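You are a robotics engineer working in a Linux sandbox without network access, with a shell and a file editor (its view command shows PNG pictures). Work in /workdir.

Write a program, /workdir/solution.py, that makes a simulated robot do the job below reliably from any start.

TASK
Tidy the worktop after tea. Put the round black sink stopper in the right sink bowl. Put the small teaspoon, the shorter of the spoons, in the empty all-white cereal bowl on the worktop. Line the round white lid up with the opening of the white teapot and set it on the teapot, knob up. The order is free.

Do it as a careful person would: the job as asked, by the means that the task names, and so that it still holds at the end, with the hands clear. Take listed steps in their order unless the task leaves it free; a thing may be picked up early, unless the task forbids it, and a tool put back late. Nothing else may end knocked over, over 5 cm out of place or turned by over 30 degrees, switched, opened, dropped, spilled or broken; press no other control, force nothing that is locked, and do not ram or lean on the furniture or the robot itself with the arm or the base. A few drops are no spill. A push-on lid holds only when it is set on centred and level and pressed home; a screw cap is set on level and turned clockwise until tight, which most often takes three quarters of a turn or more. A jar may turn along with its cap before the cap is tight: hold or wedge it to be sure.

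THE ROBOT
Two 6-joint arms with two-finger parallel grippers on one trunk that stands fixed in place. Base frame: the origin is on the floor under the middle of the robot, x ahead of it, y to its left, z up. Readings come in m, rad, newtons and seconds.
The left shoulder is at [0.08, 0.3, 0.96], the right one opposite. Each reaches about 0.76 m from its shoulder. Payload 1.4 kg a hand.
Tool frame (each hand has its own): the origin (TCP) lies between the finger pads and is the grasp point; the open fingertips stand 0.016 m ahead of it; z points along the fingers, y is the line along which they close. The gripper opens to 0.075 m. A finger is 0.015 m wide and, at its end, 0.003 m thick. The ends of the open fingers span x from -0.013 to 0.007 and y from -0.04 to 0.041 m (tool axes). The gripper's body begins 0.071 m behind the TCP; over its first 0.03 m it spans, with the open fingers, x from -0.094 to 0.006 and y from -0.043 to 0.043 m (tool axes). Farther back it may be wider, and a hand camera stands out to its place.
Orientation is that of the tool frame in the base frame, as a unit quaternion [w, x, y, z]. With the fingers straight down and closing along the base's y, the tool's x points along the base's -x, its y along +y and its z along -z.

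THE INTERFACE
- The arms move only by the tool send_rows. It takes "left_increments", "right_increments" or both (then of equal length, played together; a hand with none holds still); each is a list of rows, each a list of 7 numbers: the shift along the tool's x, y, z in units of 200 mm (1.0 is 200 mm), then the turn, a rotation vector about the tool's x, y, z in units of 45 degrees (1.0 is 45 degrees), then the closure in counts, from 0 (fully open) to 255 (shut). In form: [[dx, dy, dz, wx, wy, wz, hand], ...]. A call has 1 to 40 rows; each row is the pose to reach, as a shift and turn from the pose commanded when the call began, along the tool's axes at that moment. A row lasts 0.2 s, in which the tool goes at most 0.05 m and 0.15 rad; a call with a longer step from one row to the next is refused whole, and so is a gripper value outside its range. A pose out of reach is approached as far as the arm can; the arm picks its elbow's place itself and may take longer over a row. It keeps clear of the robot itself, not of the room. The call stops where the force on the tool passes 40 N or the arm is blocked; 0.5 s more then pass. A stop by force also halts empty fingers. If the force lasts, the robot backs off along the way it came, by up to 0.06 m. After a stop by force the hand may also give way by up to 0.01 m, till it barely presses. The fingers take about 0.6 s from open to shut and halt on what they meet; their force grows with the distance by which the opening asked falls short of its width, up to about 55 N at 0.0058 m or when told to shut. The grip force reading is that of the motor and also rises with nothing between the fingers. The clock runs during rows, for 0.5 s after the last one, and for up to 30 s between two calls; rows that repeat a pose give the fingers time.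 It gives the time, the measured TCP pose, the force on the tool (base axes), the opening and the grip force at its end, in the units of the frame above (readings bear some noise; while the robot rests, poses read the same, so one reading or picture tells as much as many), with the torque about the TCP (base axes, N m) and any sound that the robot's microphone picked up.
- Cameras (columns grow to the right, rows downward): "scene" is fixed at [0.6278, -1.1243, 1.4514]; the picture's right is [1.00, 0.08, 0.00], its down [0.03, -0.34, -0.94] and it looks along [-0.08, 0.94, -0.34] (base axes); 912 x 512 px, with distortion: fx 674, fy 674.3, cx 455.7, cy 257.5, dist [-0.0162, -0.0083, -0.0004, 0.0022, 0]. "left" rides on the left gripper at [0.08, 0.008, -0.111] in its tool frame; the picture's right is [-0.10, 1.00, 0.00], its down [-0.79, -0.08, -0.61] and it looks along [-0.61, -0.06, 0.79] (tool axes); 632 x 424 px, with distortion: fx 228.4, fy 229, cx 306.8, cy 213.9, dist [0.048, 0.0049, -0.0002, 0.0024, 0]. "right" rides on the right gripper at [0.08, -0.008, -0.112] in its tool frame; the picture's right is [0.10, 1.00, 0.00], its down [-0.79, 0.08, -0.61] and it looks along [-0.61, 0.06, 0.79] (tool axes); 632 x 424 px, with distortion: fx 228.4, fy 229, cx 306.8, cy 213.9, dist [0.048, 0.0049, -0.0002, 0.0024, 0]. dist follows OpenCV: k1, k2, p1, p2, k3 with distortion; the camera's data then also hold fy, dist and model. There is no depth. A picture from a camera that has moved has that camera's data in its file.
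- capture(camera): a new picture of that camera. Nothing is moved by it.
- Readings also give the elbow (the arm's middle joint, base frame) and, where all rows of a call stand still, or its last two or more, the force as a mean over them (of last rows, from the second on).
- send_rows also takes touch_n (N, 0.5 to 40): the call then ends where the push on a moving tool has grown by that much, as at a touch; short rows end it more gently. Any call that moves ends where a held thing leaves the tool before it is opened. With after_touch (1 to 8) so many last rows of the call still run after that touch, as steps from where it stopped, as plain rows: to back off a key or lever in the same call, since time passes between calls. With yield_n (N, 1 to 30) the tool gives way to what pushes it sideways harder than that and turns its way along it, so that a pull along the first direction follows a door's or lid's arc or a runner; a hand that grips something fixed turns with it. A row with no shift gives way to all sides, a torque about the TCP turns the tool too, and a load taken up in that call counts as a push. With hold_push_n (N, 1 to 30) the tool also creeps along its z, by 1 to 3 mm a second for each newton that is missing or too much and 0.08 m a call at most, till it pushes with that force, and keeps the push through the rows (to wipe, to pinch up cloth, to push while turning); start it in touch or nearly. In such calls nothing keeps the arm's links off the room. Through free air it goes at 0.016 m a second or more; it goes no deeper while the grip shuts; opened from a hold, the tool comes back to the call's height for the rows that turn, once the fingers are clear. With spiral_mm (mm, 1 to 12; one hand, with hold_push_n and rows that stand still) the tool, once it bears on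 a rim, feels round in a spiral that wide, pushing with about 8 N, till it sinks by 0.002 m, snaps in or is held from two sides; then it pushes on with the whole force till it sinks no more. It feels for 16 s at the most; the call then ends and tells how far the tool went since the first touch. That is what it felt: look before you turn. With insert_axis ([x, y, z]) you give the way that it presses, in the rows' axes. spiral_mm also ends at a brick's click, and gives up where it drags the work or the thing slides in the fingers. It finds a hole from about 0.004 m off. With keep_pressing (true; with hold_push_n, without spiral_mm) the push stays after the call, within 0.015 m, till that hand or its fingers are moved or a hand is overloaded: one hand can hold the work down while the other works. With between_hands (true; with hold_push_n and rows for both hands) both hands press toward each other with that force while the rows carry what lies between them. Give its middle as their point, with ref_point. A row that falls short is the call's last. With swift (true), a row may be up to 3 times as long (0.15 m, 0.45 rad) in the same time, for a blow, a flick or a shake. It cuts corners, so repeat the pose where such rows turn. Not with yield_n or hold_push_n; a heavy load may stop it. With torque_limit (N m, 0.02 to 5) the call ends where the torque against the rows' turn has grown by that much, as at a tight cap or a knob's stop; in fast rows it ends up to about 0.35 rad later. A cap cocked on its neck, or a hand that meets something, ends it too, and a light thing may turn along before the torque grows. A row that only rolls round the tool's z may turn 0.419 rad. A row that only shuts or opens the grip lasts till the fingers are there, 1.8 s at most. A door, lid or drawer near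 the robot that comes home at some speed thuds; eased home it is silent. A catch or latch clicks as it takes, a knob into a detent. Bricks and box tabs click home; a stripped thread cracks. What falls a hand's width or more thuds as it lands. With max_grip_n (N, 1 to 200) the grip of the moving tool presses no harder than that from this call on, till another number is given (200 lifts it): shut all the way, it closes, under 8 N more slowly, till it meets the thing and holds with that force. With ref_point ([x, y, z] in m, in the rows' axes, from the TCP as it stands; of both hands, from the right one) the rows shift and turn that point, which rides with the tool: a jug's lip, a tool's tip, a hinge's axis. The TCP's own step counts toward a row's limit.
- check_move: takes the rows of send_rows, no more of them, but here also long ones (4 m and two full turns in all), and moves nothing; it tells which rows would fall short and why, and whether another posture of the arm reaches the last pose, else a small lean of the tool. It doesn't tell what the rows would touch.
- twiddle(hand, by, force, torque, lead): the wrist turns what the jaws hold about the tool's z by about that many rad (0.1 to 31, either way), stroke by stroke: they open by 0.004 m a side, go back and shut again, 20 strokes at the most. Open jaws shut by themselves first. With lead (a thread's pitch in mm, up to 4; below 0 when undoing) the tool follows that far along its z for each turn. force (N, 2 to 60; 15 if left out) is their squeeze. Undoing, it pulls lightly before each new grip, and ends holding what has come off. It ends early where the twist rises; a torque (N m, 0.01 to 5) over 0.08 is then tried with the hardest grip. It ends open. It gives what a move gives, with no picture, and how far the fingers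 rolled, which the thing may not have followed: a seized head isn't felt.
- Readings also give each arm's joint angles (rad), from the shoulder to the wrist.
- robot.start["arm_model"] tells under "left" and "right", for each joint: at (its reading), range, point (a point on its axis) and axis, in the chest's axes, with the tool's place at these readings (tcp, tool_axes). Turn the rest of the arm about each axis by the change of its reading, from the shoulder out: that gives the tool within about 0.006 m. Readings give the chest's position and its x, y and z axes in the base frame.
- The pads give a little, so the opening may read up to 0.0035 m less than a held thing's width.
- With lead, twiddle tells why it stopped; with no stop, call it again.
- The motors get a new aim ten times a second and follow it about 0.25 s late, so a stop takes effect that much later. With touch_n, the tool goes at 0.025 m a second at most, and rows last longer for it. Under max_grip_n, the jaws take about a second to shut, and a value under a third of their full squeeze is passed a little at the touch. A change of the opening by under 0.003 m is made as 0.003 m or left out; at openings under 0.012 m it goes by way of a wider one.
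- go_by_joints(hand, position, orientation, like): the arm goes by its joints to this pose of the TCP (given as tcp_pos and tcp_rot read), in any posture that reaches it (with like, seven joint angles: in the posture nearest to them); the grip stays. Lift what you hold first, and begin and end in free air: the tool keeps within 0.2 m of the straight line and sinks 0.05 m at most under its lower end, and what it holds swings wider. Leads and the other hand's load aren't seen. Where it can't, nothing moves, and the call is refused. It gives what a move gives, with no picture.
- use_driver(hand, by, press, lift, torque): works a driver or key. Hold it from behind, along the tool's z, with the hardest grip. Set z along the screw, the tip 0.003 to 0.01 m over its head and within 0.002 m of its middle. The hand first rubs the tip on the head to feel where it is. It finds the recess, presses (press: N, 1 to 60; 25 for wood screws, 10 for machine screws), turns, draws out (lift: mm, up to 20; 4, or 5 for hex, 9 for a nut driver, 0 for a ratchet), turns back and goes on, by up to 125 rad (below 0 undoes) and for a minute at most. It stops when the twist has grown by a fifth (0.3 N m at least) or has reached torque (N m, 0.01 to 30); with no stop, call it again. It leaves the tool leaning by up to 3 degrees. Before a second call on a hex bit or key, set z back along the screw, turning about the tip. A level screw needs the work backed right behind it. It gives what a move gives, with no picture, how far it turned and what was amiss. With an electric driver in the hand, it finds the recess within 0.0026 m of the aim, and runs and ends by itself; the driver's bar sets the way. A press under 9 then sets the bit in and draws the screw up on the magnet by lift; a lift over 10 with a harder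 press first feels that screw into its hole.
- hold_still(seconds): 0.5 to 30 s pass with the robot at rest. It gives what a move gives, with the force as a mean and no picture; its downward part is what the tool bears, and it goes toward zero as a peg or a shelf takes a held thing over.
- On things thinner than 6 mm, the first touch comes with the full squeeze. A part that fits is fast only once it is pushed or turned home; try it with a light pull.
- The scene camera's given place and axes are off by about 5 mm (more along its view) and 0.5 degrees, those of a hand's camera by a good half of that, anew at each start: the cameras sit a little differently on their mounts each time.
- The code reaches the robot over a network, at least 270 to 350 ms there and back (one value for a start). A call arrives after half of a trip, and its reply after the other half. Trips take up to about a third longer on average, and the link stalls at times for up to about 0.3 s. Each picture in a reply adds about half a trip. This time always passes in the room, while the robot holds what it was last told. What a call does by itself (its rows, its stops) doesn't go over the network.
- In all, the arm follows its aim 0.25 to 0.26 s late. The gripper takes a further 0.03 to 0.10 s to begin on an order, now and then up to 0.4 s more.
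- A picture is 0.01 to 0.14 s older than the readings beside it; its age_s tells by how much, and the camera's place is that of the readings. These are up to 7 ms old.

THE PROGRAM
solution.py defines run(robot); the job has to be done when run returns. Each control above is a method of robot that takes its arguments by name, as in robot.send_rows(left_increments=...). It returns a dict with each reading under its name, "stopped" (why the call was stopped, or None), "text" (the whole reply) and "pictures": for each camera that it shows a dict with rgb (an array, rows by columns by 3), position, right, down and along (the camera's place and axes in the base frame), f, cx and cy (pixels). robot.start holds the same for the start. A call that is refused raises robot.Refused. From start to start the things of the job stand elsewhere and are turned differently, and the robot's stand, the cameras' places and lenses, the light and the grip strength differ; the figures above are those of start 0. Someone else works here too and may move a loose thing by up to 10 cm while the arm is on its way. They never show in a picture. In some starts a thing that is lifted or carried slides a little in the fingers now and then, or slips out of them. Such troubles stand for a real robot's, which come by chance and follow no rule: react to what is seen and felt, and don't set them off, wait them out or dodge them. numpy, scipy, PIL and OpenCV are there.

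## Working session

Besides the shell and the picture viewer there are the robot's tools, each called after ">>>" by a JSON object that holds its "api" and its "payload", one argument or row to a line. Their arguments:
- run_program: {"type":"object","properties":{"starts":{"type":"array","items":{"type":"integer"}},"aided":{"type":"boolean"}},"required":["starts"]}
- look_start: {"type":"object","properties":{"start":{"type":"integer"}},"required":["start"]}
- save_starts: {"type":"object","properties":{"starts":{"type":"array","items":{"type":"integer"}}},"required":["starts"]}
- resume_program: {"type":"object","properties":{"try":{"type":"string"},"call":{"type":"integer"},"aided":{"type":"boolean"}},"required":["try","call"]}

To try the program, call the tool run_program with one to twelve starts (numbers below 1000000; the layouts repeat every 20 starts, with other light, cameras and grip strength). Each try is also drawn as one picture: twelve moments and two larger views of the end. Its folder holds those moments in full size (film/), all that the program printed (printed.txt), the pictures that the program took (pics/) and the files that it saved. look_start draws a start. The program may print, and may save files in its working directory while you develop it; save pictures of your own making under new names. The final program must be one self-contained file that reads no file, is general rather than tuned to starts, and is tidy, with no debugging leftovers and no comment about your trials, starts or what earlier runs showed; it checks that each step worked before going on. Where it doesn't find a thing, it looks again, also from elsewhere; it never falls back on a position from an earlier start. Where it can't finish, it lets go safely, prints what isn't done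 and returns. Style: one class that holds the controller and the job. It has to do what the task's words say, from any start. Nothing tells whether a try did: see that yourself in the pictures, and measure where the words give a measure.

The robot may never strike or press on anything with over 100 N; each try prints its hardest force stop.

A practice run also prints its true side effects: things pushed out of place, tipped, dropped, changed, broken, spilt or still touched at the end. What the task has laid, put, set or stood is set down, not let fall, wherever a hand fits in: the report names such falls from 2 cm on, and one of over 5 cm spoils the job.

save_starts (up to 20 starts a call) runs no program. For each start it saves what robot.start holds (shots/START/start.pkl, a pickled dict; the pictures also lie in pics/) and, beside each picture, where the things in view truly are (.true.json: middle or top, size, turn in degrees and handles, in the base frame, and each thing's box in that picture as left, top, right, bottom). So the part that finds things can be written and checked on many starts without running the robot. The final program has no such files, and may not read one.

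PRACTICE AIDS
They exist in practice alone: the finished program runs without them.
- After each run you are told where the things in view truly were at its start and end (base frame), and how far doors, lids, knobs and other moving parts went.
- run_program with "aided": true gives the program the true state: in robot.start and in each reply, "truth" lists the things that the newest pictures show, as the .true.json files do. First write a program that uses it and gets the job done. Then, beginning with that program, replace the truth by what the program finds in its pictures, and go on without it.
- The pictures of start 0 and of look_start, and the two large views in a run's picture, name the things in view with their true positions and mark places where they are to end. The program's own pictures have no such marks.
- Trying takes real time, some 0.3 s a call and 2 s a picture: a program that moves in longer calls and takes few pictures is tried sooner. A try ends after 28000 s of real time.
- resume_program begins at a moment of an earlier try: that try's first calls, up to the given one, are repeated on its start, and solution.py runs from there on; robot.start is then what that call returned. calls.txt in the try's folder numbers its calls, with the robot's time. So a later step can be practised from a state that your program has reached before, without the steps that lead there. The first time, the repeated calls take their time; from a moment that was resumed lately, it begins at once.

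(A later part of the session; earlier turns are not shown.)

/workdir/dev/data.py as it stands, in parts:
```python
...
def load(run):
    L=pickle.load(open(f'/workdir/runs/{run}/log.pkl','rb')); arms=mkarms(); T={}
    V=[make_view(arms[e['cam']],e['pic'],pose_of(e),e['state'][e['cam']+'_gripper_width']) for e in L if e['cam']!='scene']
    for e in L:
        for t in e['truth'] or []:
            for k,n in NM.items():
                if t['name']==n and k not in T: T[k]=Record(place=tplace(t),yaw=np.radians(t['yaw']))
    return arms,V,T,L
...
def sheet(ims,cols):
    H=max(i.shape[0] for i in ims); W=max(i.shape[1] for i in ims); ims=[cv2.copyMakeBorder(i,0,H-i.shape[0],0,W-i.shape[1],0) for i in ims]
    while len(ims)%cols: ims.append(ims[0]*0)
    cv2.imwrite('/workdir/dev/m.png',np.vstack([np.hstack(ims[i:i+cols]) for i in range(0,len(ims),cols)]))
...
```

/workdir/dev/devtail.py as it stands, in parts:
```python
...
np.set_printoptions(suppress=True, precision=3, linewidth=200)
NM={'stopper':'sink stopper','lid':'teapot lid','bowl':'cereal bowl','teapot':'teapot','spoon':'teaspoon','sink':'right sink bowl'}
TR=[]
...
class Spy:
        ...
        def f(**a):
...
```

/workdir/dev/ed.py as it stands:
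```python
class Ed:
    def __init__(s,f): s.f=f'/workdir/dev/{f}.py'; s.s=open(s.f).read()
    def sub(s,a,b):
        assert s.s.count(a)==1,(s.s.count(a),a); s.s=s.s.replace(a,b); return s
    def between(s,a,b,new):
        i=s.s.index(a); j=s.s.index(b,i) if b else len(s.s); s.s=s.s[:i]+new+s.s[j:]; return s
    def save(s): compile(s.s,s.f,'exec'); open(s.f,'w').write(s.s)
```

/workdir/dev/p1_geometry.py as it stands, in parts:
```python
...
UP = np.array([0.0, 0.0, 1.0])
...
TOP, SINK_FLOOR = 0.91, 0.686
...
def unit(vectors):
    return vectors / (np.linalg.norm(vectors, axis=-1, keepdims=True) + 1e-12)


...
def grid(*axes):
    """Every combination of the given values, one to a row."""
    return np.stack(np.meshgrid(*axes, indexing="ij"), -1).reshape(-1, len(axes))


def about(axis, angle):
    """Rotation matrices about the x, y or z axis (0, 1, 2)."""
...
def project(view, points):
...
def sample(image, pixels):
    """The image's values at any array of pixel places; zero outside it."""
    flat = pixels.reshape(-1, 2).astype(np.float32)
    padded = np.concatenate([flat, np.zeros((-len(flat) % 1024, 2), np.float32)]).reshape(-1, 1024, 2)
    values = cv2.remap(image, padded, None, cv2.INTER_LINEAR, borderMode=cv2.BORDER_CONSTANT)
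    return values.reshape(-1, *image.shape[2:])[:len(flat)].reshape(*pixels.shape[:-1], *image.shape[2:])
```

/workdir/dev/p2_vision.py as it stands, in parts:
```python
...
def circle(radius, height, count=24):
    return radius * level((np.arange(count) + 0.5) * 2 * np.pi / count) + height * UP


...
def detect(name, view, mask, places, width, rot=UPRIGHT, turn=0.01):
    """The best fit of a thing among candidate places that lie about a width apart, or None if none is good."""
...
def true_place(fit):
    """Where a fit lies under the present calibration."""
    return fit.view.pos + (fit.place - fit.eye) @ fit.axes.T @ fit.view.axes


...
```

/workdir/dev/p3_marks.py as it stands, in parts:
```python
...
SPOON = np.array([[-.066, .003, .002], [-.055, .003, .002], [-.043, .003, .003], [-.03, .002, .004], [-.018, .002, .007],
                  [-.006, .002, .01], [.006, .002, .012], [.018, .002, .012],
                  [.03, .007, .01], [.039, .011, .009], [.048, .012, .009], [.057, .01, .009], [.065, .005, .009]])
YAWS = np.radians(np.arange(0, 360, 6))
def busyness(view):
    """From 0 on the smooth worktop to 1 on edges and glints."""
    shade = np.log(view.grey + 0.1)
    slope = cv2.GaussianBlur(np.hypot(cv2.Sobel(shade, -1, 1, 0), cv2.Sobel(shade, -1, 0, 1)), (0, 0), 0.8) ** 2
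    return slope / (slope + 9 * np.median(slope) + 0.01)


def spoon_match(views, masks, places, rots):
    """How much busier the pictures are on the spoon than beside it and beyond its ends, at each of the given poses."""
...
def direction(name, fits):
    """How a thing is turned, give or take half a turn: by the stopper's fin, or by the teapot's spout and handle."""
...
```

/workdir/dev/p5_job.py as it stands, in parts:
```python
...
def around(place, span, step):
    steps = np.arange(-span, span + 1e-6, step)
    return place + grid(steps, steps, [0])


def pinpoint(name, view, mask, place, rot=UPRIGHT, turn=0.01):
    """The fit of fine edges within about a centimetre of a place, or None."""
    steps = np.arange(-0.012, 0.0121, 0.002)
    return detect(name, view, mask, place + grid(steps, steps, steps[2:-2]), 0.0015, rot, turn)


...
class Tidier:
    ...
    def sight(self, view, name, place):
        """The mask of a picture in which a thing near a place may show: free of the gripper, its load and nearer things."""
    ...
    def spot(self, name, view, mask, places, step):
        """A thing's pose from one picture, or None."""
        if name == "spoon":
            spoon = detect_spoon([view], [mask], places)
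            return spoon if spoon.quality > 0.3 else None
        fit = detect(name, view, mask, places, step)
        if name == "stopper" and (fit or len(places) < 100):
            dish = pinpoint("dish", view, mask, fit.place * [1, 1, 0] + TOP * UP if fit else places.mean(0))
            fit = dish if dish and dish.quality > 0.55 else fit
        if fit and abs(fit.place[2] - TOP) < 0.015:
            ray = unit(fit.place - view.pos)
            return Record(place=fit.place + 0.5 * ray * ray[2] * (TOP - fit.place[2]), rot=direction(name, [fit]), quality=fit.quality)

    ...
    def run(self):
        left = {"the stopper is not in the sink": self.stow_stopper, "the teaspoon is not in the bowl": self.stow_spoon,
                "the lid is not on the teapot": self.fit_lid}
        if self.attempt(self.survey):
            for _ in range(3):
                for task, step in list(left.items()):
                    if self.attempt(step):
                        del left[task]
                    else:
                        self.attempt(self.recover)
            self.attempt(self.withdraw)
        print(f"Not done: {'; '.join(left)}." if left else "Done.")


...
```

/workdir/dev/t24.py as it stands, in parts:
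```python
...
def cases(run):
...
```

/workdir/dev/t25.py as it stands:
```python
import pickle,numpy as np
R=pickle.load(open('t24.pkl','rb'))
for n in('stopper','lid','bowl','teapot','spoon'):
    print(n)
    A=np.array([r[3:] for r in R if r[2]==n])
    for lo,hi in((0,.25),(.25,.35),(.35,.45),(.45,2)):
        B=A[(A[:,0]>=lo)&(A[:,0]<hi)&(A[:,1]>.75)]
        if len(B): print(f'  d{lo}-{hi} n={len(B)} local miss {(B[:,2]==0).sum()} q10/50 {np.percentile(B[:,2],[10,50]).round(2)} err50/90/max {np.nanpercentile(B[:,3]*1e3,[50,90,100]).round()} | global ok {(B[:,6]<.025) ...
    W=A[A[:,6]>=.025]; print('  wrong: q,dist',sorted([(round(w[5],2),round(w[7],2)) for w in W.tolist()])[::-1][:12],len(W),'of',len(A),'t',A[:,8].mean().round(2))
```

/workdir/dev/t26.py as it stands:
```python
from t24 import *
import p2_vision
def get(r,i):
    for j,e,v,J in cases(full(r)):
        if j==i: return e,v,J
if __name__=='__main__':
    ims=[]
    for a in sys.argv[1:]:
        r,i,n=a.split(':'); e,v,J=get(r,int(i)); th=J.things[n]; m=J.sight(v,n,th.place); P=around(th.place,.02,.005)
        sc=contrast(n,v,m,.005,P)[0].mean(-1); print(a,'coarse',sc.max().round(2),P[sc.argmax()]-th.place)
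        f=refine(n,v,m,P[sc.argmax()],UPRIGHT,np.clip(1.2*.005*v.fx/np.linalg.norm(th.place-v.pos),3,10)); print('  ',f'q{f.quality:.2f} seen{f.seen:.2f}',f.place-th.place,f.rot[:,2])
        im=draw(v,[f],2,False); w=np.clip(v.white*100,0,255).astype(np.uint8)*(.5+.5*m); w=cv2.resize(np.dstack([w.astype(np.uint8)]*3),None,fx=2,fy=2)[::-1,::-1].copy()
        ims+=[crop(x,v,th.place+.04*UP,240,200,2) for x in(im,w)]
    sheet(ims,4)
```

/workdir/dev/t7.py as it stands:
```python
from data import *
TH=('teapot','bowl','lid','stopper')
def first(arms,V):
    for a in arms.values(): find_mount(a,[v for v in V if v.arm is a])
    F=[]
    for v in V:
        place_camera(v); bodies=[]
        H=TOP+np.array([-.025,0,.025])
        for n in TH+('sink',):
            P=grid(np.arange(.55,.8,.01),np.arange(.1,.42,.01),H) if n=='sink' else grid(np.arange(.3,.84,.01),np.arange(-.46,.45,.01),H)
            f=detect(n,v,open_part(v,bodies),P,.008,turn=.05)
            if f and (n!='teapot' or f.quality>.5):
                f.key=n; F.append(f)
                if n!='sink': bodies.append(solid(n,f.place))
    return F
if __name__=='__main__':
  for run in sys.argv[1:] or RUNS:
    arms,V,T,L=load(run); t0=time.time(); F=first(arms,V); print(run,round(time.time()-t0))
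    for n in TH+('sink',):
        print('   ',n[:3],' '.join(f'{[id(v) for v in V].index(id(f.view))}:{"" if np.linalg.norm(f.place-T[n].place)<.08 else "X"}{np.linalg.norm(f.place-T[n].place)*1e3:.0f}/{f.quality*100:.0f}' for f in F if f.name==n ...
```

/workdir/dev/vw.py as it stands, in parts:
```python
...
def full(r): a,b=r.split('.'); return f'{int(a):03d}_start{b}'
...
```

```bash
cd /workdir/dev
python - <<'E'
from ed import Ed
Ed('p3_marks').between('def spoon_match','def detect_spoon','''def spoon_match(views, masks, places, rots):
    """At each pose, how much busier the pictures are on the spoon than on the even worktop beside it and beyond its ends."""
    inner = np.stack([SPOON * [1, side, 1] for side in (-1, 0, 1)], 1)
    outer = np.stack([(SPOON + [0, gap, 0]) * [1, side, 1] for side, gap in ((-1, .012), (1, .012))], 1)
    ends = np.array([[-.082, 0, .002], [-.09, 0, .002], [.082, 0, .009], [.09, 0, .009]])
    points = places[:, None] + np.vstack([inner.reshape(-1, 3), outer.reshape(-1, 3), ends]) @ rots.transpose(0, 2, 1)
    total, weight = 0, 0.5
    for view, mask in zip(views, masks):
        busy, grey, seen = np.moveaxis(sample(np.dstack([busyness(view), view.grey, mask]), project(view, points)), -1, 0)
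        sides = grey[:, 39:65].reshape(-1, 13, 2) + 0.05
        busy[:, 39:65] += np.clip(0.7 - sides / sides.max(-1, keepdims=True), 0, 0.5).reshape(-1, 26) * 2
        seen = seen * (0.4 / np.linalg.norm(places - view.pos, axis=1, keepdims=True)) ** 3
        total, weight = total + busy * seen, weight + seen
    busy, unseen = total / weight, 0.5 / weight
    on = busy[:, :39].reshape(-1, 13, 3).mean(-1) + 0.3 * unseen[:, :39].reshape(-1, 13, 3).mean(-1)
    beside = (busy + 0.3 * unseen)[:, 39:]
    ridge = on - beside[:, :26].reshape(-1, 13, 2).mean(-1)
    handle, head = ridge[:, :8].mean(-1), ridge[:, 8:].mean(-1)
    return (handle + head + np.minimum(handle, head)) / 3 - 0.2 * beside[:, 26:].mean(-1)


''').save()
E
export OMP_NUM_THREADS=1 OPENBLAS_NUM_THREADS=1; sed -i 's/spoon.quality > 0.3 else/spoon.quality > 0.1 else/' p5_job.py; python t24.py 15.0 15.1 15.12 15.6 16.6 16.13 16.17 16.19; python t25.py 2>/dev/null | tail -4
cat > t28.py <<'E'
# stopper close-ups, rectified
from t26 import *
ims=[]; D=[]
for r in sys.argv[1:]:
    for i,e,v,J in cases(full(r)):
        T={t['name']:t for t in e['truth']}
        if 'stopper' in J.things and np.linalg.norm(J.things['stopper'].place-v.pos)<.27 and 'sink stopper' in T:
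            th=J.things['stopper']; m=J.sight(v,'stopper',th.place); f=detect('stopper',v,m,around(th.place,.02,.005),.005)
            d=pinpoint('dish',v,m,f.place*[1,1,0]+TOP*UP if f else th.place)
            if not d: print(r,i,'no dish'); continue
            y=np.radians(T['sink stopper']['yaw']+90); D.append((r,i,d,f,y))
            R=direction('stopper',[d]); err=(np.degrees(np.arctan2(R[1,0],R[0,0])-y)+90)%180-90
            g=grid(np.linspace(-.026,.026,180),np.linspace(-.026,.026,180),[.0135]).reshape(180,180,3)
            im=sample(v.grey,project(v,d.place+g@about(2,y).T)); im=np.dstack([np.clip(im**.6*400,0,255).astype(np.uint8)]*3)
            cv2.putText(im,f'{r}:{i} {err:.0f} s{unit(v.pos-d.place)[2]:.2f}',(2,12),0,.4,(0,0,255),1); ims.append(im)
sheet(ims,7); pickle.dump(D,open('t28.pkl','wb'))
E
python t28.py 15.0 15.1 15.12 15.6 16.6 16.13 16.17 16.19
```

```text
spoon
  d0-0.25 n=16 local miss 0 q10/50 [0.42 0.6 ] err50/90/max [4. 5. 7.] | global ok 16 q10 0.42 wrong 0
  d0.45-2 n=9 local miss 3 q10/50 [0.   0.12] err50/90/max [19. 32. 37.] | global ok 0 q10 0.18 wrong 9
  wrong: q,dist [(0.37, 0.25), (0.35, 0.21), (0.32, 0.23), (0.31, 0.38), (0.31, 0.25), (0.3, 0.24), (0.29, 0.24), (0.29, 0.2), (0.28, 0.49), (0.26, 0.41), (0.25, 0.26), (0.24, 0.24)] 24 of 48 t 0.34
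```

View /workdir/dev/m.png

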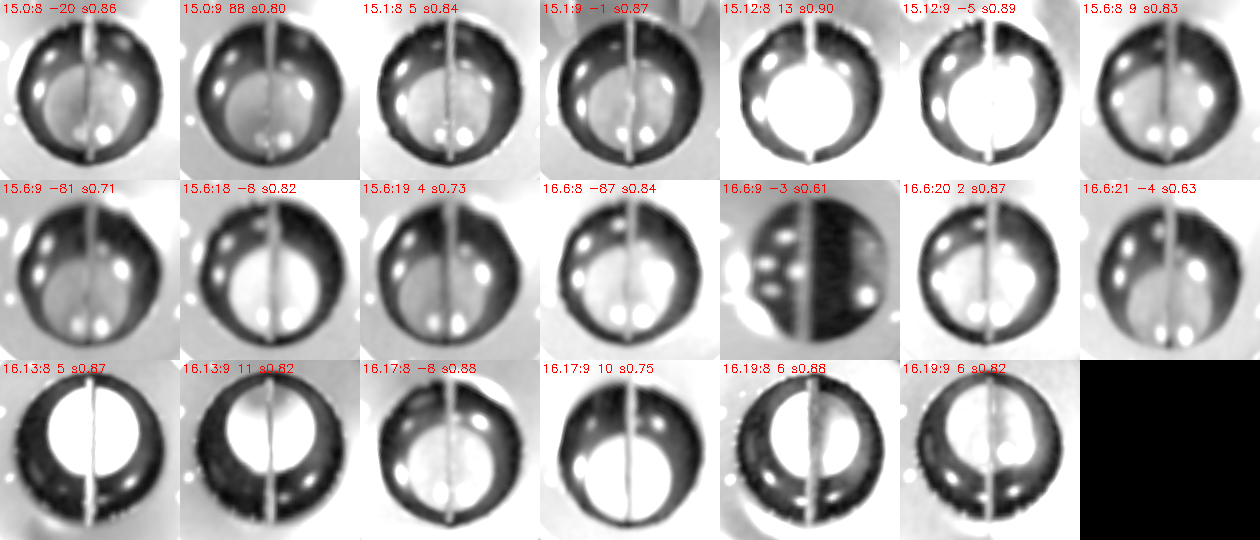

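```bash
cd /workdir/dev; cat > t29.py <<'E'
from vw import *
D=pickle.load(open('t28.pkl','rb'))
def score(v,place,z,gap,soft):
    rots=about(2,YAWS[:60]/2).transpose(0,2,1)[:,None]
    offs=np.arange(-.002,.0021,.001)
    patch=grid(offs,np.arange(-.019,.0191,.002),[z])[:,[1,0,2]][:,None]+np.outer([0,-1,1],[0,gap,0])
    sh=np.log(sample(v.grey,project(v,place+patch@rots))+.05).reshape(60,5,-1,3)
    step=sh[...,:1]-sh[...,1:]
    ridge=np.maximum(step.min(-1),-step.max(-1))
    return np.tanh(np.maximum(ridge,0)/soft).mean(-1).max(-1)
for z,gap,soft in((.016,.0025,.15),(.016,.002,.15),(.016,.003,.3),(.0145,.0025,.15),(.016,.0025,.3),(.016,.002,.06)):
    E=[];M=[]
    for r,i,d,f,y in D:
        s=score(d.view,d.place,z,gap,soft); e=(np.degrees(YAWS[:60]/2-y)+90)%180-90; E.append(e[s.argmax()]); M.append(s[abs(e)<15].max()/s[abs(e)>25].max())
    print(z,gap,soft,np.round(E).astype(int),np.sort(M)[:5])
E
python t29.py; cat t9.py
```

```text
0.016 0.0025 0.15 [  1   1  -4   8   1   1  -9 -18   1  -5  -3  -3  -4   2  -1  -1  -2  -2  -6  -6] [1.419 1.436 1.493 1.5   1.589]
0.016 0.002 0.15 [ 1  1 -4 -1  1  1 -9  0  1 -5 -3  0  5  2 -1 -1  1 -2 -6 -6] [1.429 1.573 1.705 1.706 1.742]
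0.016 0.003 0.3 [ 1  1 -4  8  1  1 -9  0  1 -2 -3  0 -1  2 -1 -1 -2 -2 -6 -6] [1.319 1.435 1.471 1.636 1.75 ]
0.0145 0.0025 0.15 [-5  1 -1  8  1  1 -3 -3  1 -5 -3  0 -4  2 -1  2 -2 -2 -6 -6] [1.457 1.47  1.616 1.655 1.686]
0.016 0.0025 0.3 [ 1  1 -4  8  1  1 -9  0  1 -5 -3  0 -4  2 -1 -1  1 -2 -6 -6] [1.51  1.516 1.551 1.7   1.71 ]
0.016 0.002 0.06 [ 1  1 -7 -1  1  1 -9 -3  1 -5  3 -3  5  2 -1  2  1 -2 -6 -6] [1.233 1.385 1.429 1.527 1.53 ]
from t7 import *
import os
def getfirst(run):
    fn=f'/workdir/dev/cache_{run}.pkl'
    if os.path.exists(fn): return pickle.load(open(fn,'rb'))
    arms,V,T,L=load(run); F=first(arms,V); pickle.dump((arms,V,T,F),open(fn,'wb')); return arms,V,T,F
def agreed(fits,within):
    if not fits: return []
    P=np.array([true_place(f) for f in fits]); near=np.linalg.norm(P[:,None]-P,axis=-1)<within
    votes=near@np.array([f.worth for f in fits])**3
    return [f for f,n in zip(fits,near[votes.argmax()]) if n]
def around(place,span,step):
    s=np.arange(-span,span+1e-6,step); return place+grid(s,s,[0])
def survey(arms,V,F,verbose=None):
    S=[];taken=[]
    for n in ('sink',)+TH:
        g=agreed([f for f in F if f.key==n and all(np.linalg.norm((true_place(f)-p)[:2])>r for p,r in taken)],.07)
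        if g:
            S+=g; taken.append((np.median([true_place(f) for f in g],0),.15 if n=='sink' else .08))
    A=list(arms.values())
    P=calibrate(A,S)
    if verbose: verbose(P,S)
    for span,w in((.03,.006),(.012,.004)):
        S=[]
        for v in V:
            for n,p in P.items():
                near=[solid(m,q) for m,q in P.items() if m not in(n,'sink') and (n=='sink' or np.linalg.norm(q-v.pos)<np.linalg.norm(p-v.pos))]
                f=detect('worktop' if n=='sink' else n,v,open_part(v,near),around(p,span,w),w,turn=.02)
                if f: f.key=n; S.append(f)
        P=calibrate(A,S)
        if verbose: verbose(P,S)
    return P,S
if __name__=='__main__':
  for run in sys.argv[1:] or RUNS:
    arms,V,T,F=getfirst(run); t0=time.time(); print(run)
    def vb(P,S):
        print('  ',len(S),' '.join(f'{n[:3]}({(p-T[n].place)[0]*1e3:.0f},{(p-T[n].place)[1]*1e3:.0f})' for n,p in P.items()),f'{time.time()-t0:.0f}s')
    P,S=survey(arms,V,F,vb)
    print('    ',*[np.degrees(a.offsets).round(1) for a in arms.values()], 'res mm',np.sort([np.linalg.norm(true_place(f)-P[f.key])*1e3 for f in S if f.key!='sink']).round().astype(int)[::3])
    pickle.dump((arms,V,T,P,S),open(f'/workdir/dev/cal_{run}.pkl','wb'))
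```

```bash
cd /workdir/dev; python - <<'E'
from ed import Ed
Ed('p3_marks').between('def direction',None,'''def direction(name, fits):
    """How a thing is turned, give or take half a turn: by the stopper's fin, or by the teapot's spout and handle."""
    rots, scores = about(2, YAWS / 2).transpose(0, 2, 1)[:, None], 0
    for fit in fits if name in ("stopper", "teapot") else []:
        view, place = fit.view, true_place(fit)
        if name == "stopper":
            patch = grid(np.arange(-.019, .0191, .002), np.arange(-.002, .0021, .001), [.0155])[:, None] + np.outer([0, -1, 1], [0, .0022, 0])
            shade = np.log(sample(view.grey, project(view, place + patch @ rots)) + 0.05).reshape(len(rots), -1, 5, 3)
            steps = shade[..., :1] - shade[..., 1:]
            score = np.tanh(np.maximum(steps.min(-1), -steps.max(-1)).clip(0) / 0.2).mean(1).max(1)
        else:
            line = np.array([[.085, 0, .05], [.1, 0, .07], [.11, 0, .085], [.12, 0, .1], [.095, 0, .09], [.115, 0, .065]])
            patch = np.vstack([line, line * [-1, 1, 1]])[:, None] + np.outer([0, -1, 1], [0, .028, 0])
            white = sample(view.white, project(view, place + patch @ rots))
            score = np.tanh((white[..., :1] - white[..., 1:]).min(-1) / 0.2).mean(1)
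        scores = scores + score * unit(view.pos - place)[2] ** 3 / np.linalg.norm(view.pos - place) ** 2
    return about(2, YAWS[np.argmax(scores)] / 2)
''').save()
E
cat > t30.py <<'E'
from t26 import *
def dark_area(view,mask,bowl,thr=.75,size=.006):
    g=grid(np.arange(-.06,.0601,.001),np.arange(-.06,.0601,.001),[.066]); P=project(view,bowl+g)
    k=int(size/.001)*2+1
    im=sample(view.grey,P).reshape(121,121); ok=(sample(mask,P)>.99)&(np.hypot(g[:,0],g[:,1])<.06); ok=ok.reshape(121,121)
    cl=cv2.morphologyEx(np.minimum(im,np.percentile(im[ok],80)) if ok.any() else im,cv2.MORPH_CLOSE,np.ones((k,k)))
    d=(im<thr*cl)&ok
    return d.sum(),ok.sum()/11300,im,d
ims=[]
for r in sys.argv[1:]:
    for i,e,v,J in cases(full(r)):
        T={t['name']:t for t in e['truth']}; b=J.things['bowl']; m=J.sight(v,'bowl',b.place)
        if np.linalg.norm(b.place-v.pos)<.33 and unit(v.pos-b.place)[2]>.5:
            f=detect('bowl',v,m,around(b.place,.02,.005),.005)
            if not f or f.quality<.6: continue
            a,s,im,d=dark_area(v,m,f.place); inb='teaspoon' in T and .94<T['teaspoon']['centre'][2]<.97
            print(r,i,e['tag'].split('/')[-1],'IN ' if inb else 'out',f's{unit(v.pos-b.place)[2]:.2f} seen{s:.2f}',a,dark_area(v,m,f.place,.65)[0],dark_area(v,m,f.place,.8)[0])
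            im=np.dstack([np.clip(im*130,0,255).astype(np.uint8)]*3); im[d,2]=255; im=cv2.resize(im,(180,180)); cv2.putText(im,f'{r}:{i} {a}',(2,12),0,.4,(0,0,255),1); ims.append(im)
sheet(ims,7)
E
python t30.py 15.0 15.1 15.12 15.6 16.6 16.13 16.17 16.19
```

```text
15.0 13 look out s0.68 seen0.77 0 0 0
15.0 17 stow_spoon IN  s0.61 seen1.00 50 0 187
15.0 18 inspect IN  s0.74 seen1.00 39 0 85
15.1 16 look out s0.80 seen0.95 1 0 14
15.1 17 stow_spoon IN  s0.77 seen1.00 47 10 104
15.1 18 inspect IN  s0.88 seen0.99 126 25 178
15.12 16 look out s0.74 seen1.00 1 0 5
15.12 17 stow_spoon IN  s0.80 seen0.85 232 62 319
15.12 18 inspect IN  s0.87 seen0.96 480 236 684
15.6 14 look out s0.78 seen1.00 0 0 8
15.6 17 inspect IN  s0.83 seen0.96 100 7 211
16.6 10 look out s0.60 seen0.47 0 0 0
16.6 13 look out s0.70 seen1.00 3 0 11
16.6 14 confirm IN  s0.65 seen0.99 411 141 589
16.13 15 look out s0.73 seen1.00 0 0 0
16.13 16 confirm IN  s0.66 seen1.00 6 0 20
16.13 26 look IN  s0.53 seen1.00 0 0 5
16.17 12 look out s0.59 seen0.94 0 0 0
16.17 15 look out s0.70 seen1.00 0 0 0
16.17 16 look out s0.88 seen1.00 0 0 0
16.17 17 confirm IN  s0.66 seen0.99 299 146 367
16.19 15 look out s0.70 seen1.00 15 0 31
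16.19 16 confirm IN  s0.69 seen1.00 271 75 443
```

View /workdir/dev/m.png

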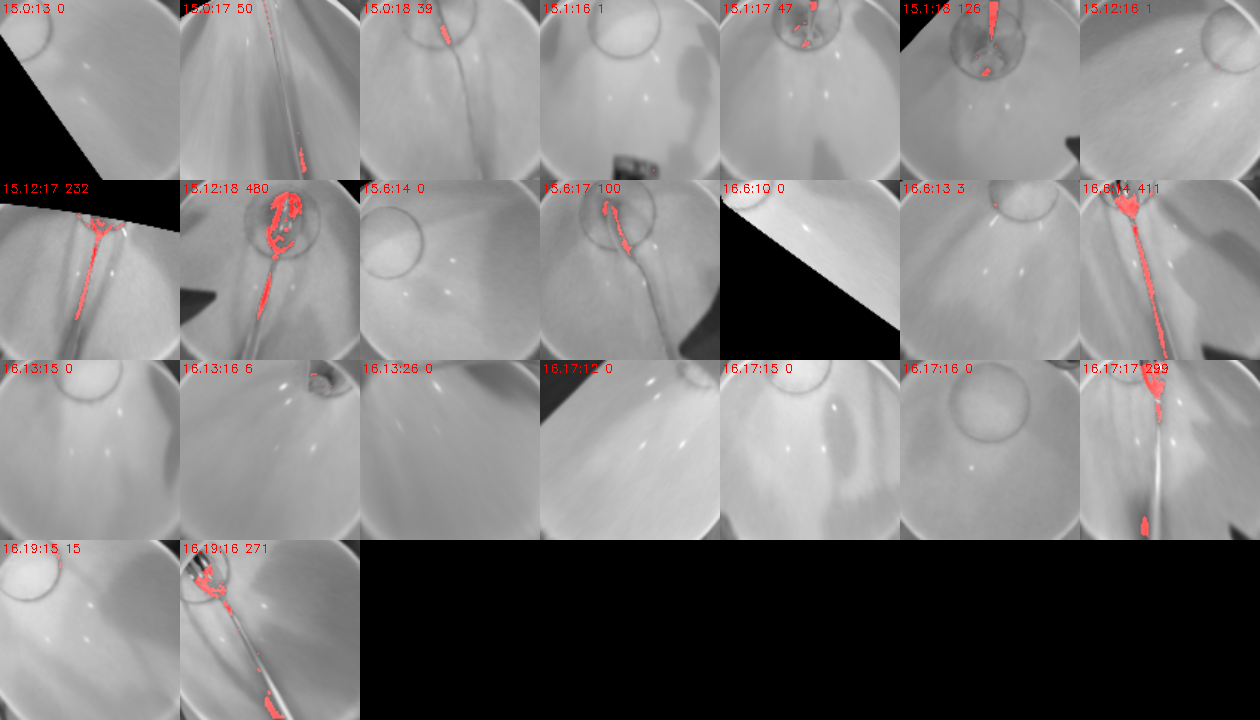

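```bash
cd /workdir/dev; cat > t30.py <<'E'
from t26 import *
def mottling(view,bowl):
    disc=np.vstack([circle(r,.008,int(r*2500)) for r in np.arange(.003,.018,.002)])+bowl
    disc=disc[np.linalg.norm((disc+(view.pos-disc)*.06/(view.pos[2]-disc[:,2:])-bowl)[:,:2],axis=1)<.066]
    if len(disc)<30: return -1,0,0
    b=sample(busyness(view),project(view,disc))
    sh=np.log(view.grey+.1); hp=abs(cv2.GaussianBlur(sh,(0,0),.8)-cv2.GaussianBlur(sh,(0,0),3))
    return len(disc),b.mean().round(3),sample(hp,project(view,disc)).mean().round(4)
for r in sys.argv[1:]:
    for i,e,v,J in cases(full(r)):
        T={t['name']:t for t in e['truth']}; b=J.things['bowl']; m=J.sight(v,'bowl',b.place)
        if np.linalg.norm(b.place-v.pos)<.33 and unit(v.pos-b.place)[2]>.5:
            f=detect('bowl',v,m,around(b.place,.02,.005),.005)
            if not f or f.quality<.6: continue
            inb='teaspoon' in T and .94<T['teaspoon']['centre'][2]<.97
            print(r,i,e['tag'].split('/')[-1],'IN ' if inb else 'out',f's{unit(v.pos-b.place)[2]:.2f}',*mottling(v,f.place))
E
python t30.py 15.0 15.1 15.12 15.6 16.6 16.13 16.17 16.19
```

```text
15.0 13 look out s0.68 70 0.016 0.003
15.0 17 stow_spoon IN  s0.61 -1 0 0
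15.0 18 inspect IN  s0.74 171 0.485 0.0281
15.1 16 look out s0.80 196 0.042 0.0036
15.1 17 stow_spoon IN  s0.77 196 0.396 0.0279
15.1 18 inspect IN  s0.88 196 0.395 0.0253
15.12 16 look out s0.74 166 0.04 0.0055
15.12 17 stow_spoon IN  s0.80 196 0.0 0.0
15.12 18 inspect IN  s0.87 196 0.62 0.0653
15.6 14 look out s0.78 196 0.056 0.0043
15.6 17 inspect IN  s0.83 196 0.461 0.0294
16.6 10 look out s0.60 -1 0 0
16.6 13 look out s0.70 121 0.111 0.0066
16.6 14 confirm IN  s0.65 43 0.496 0.0762
16.13 15 look out s0.73 163 0.038 0.0031
16.13 16 confirm IN  s0.66 -1 0 0
16.13 26 look IN  s0.53 -1 0 0
16.17 12 look out s0.59 -1 0 0
16.17 15 look out s0.70 112 0.046 0.0049
16.17 16 look out s0.88 196 0.044 0.0046
16.17 17 confirm IN  s0.66 -1 0 0
16.19 15 look out s0.70 127 0.022 0.0026
16.19 16 confirm IN  s0.69 92 0.834 0.1245
```

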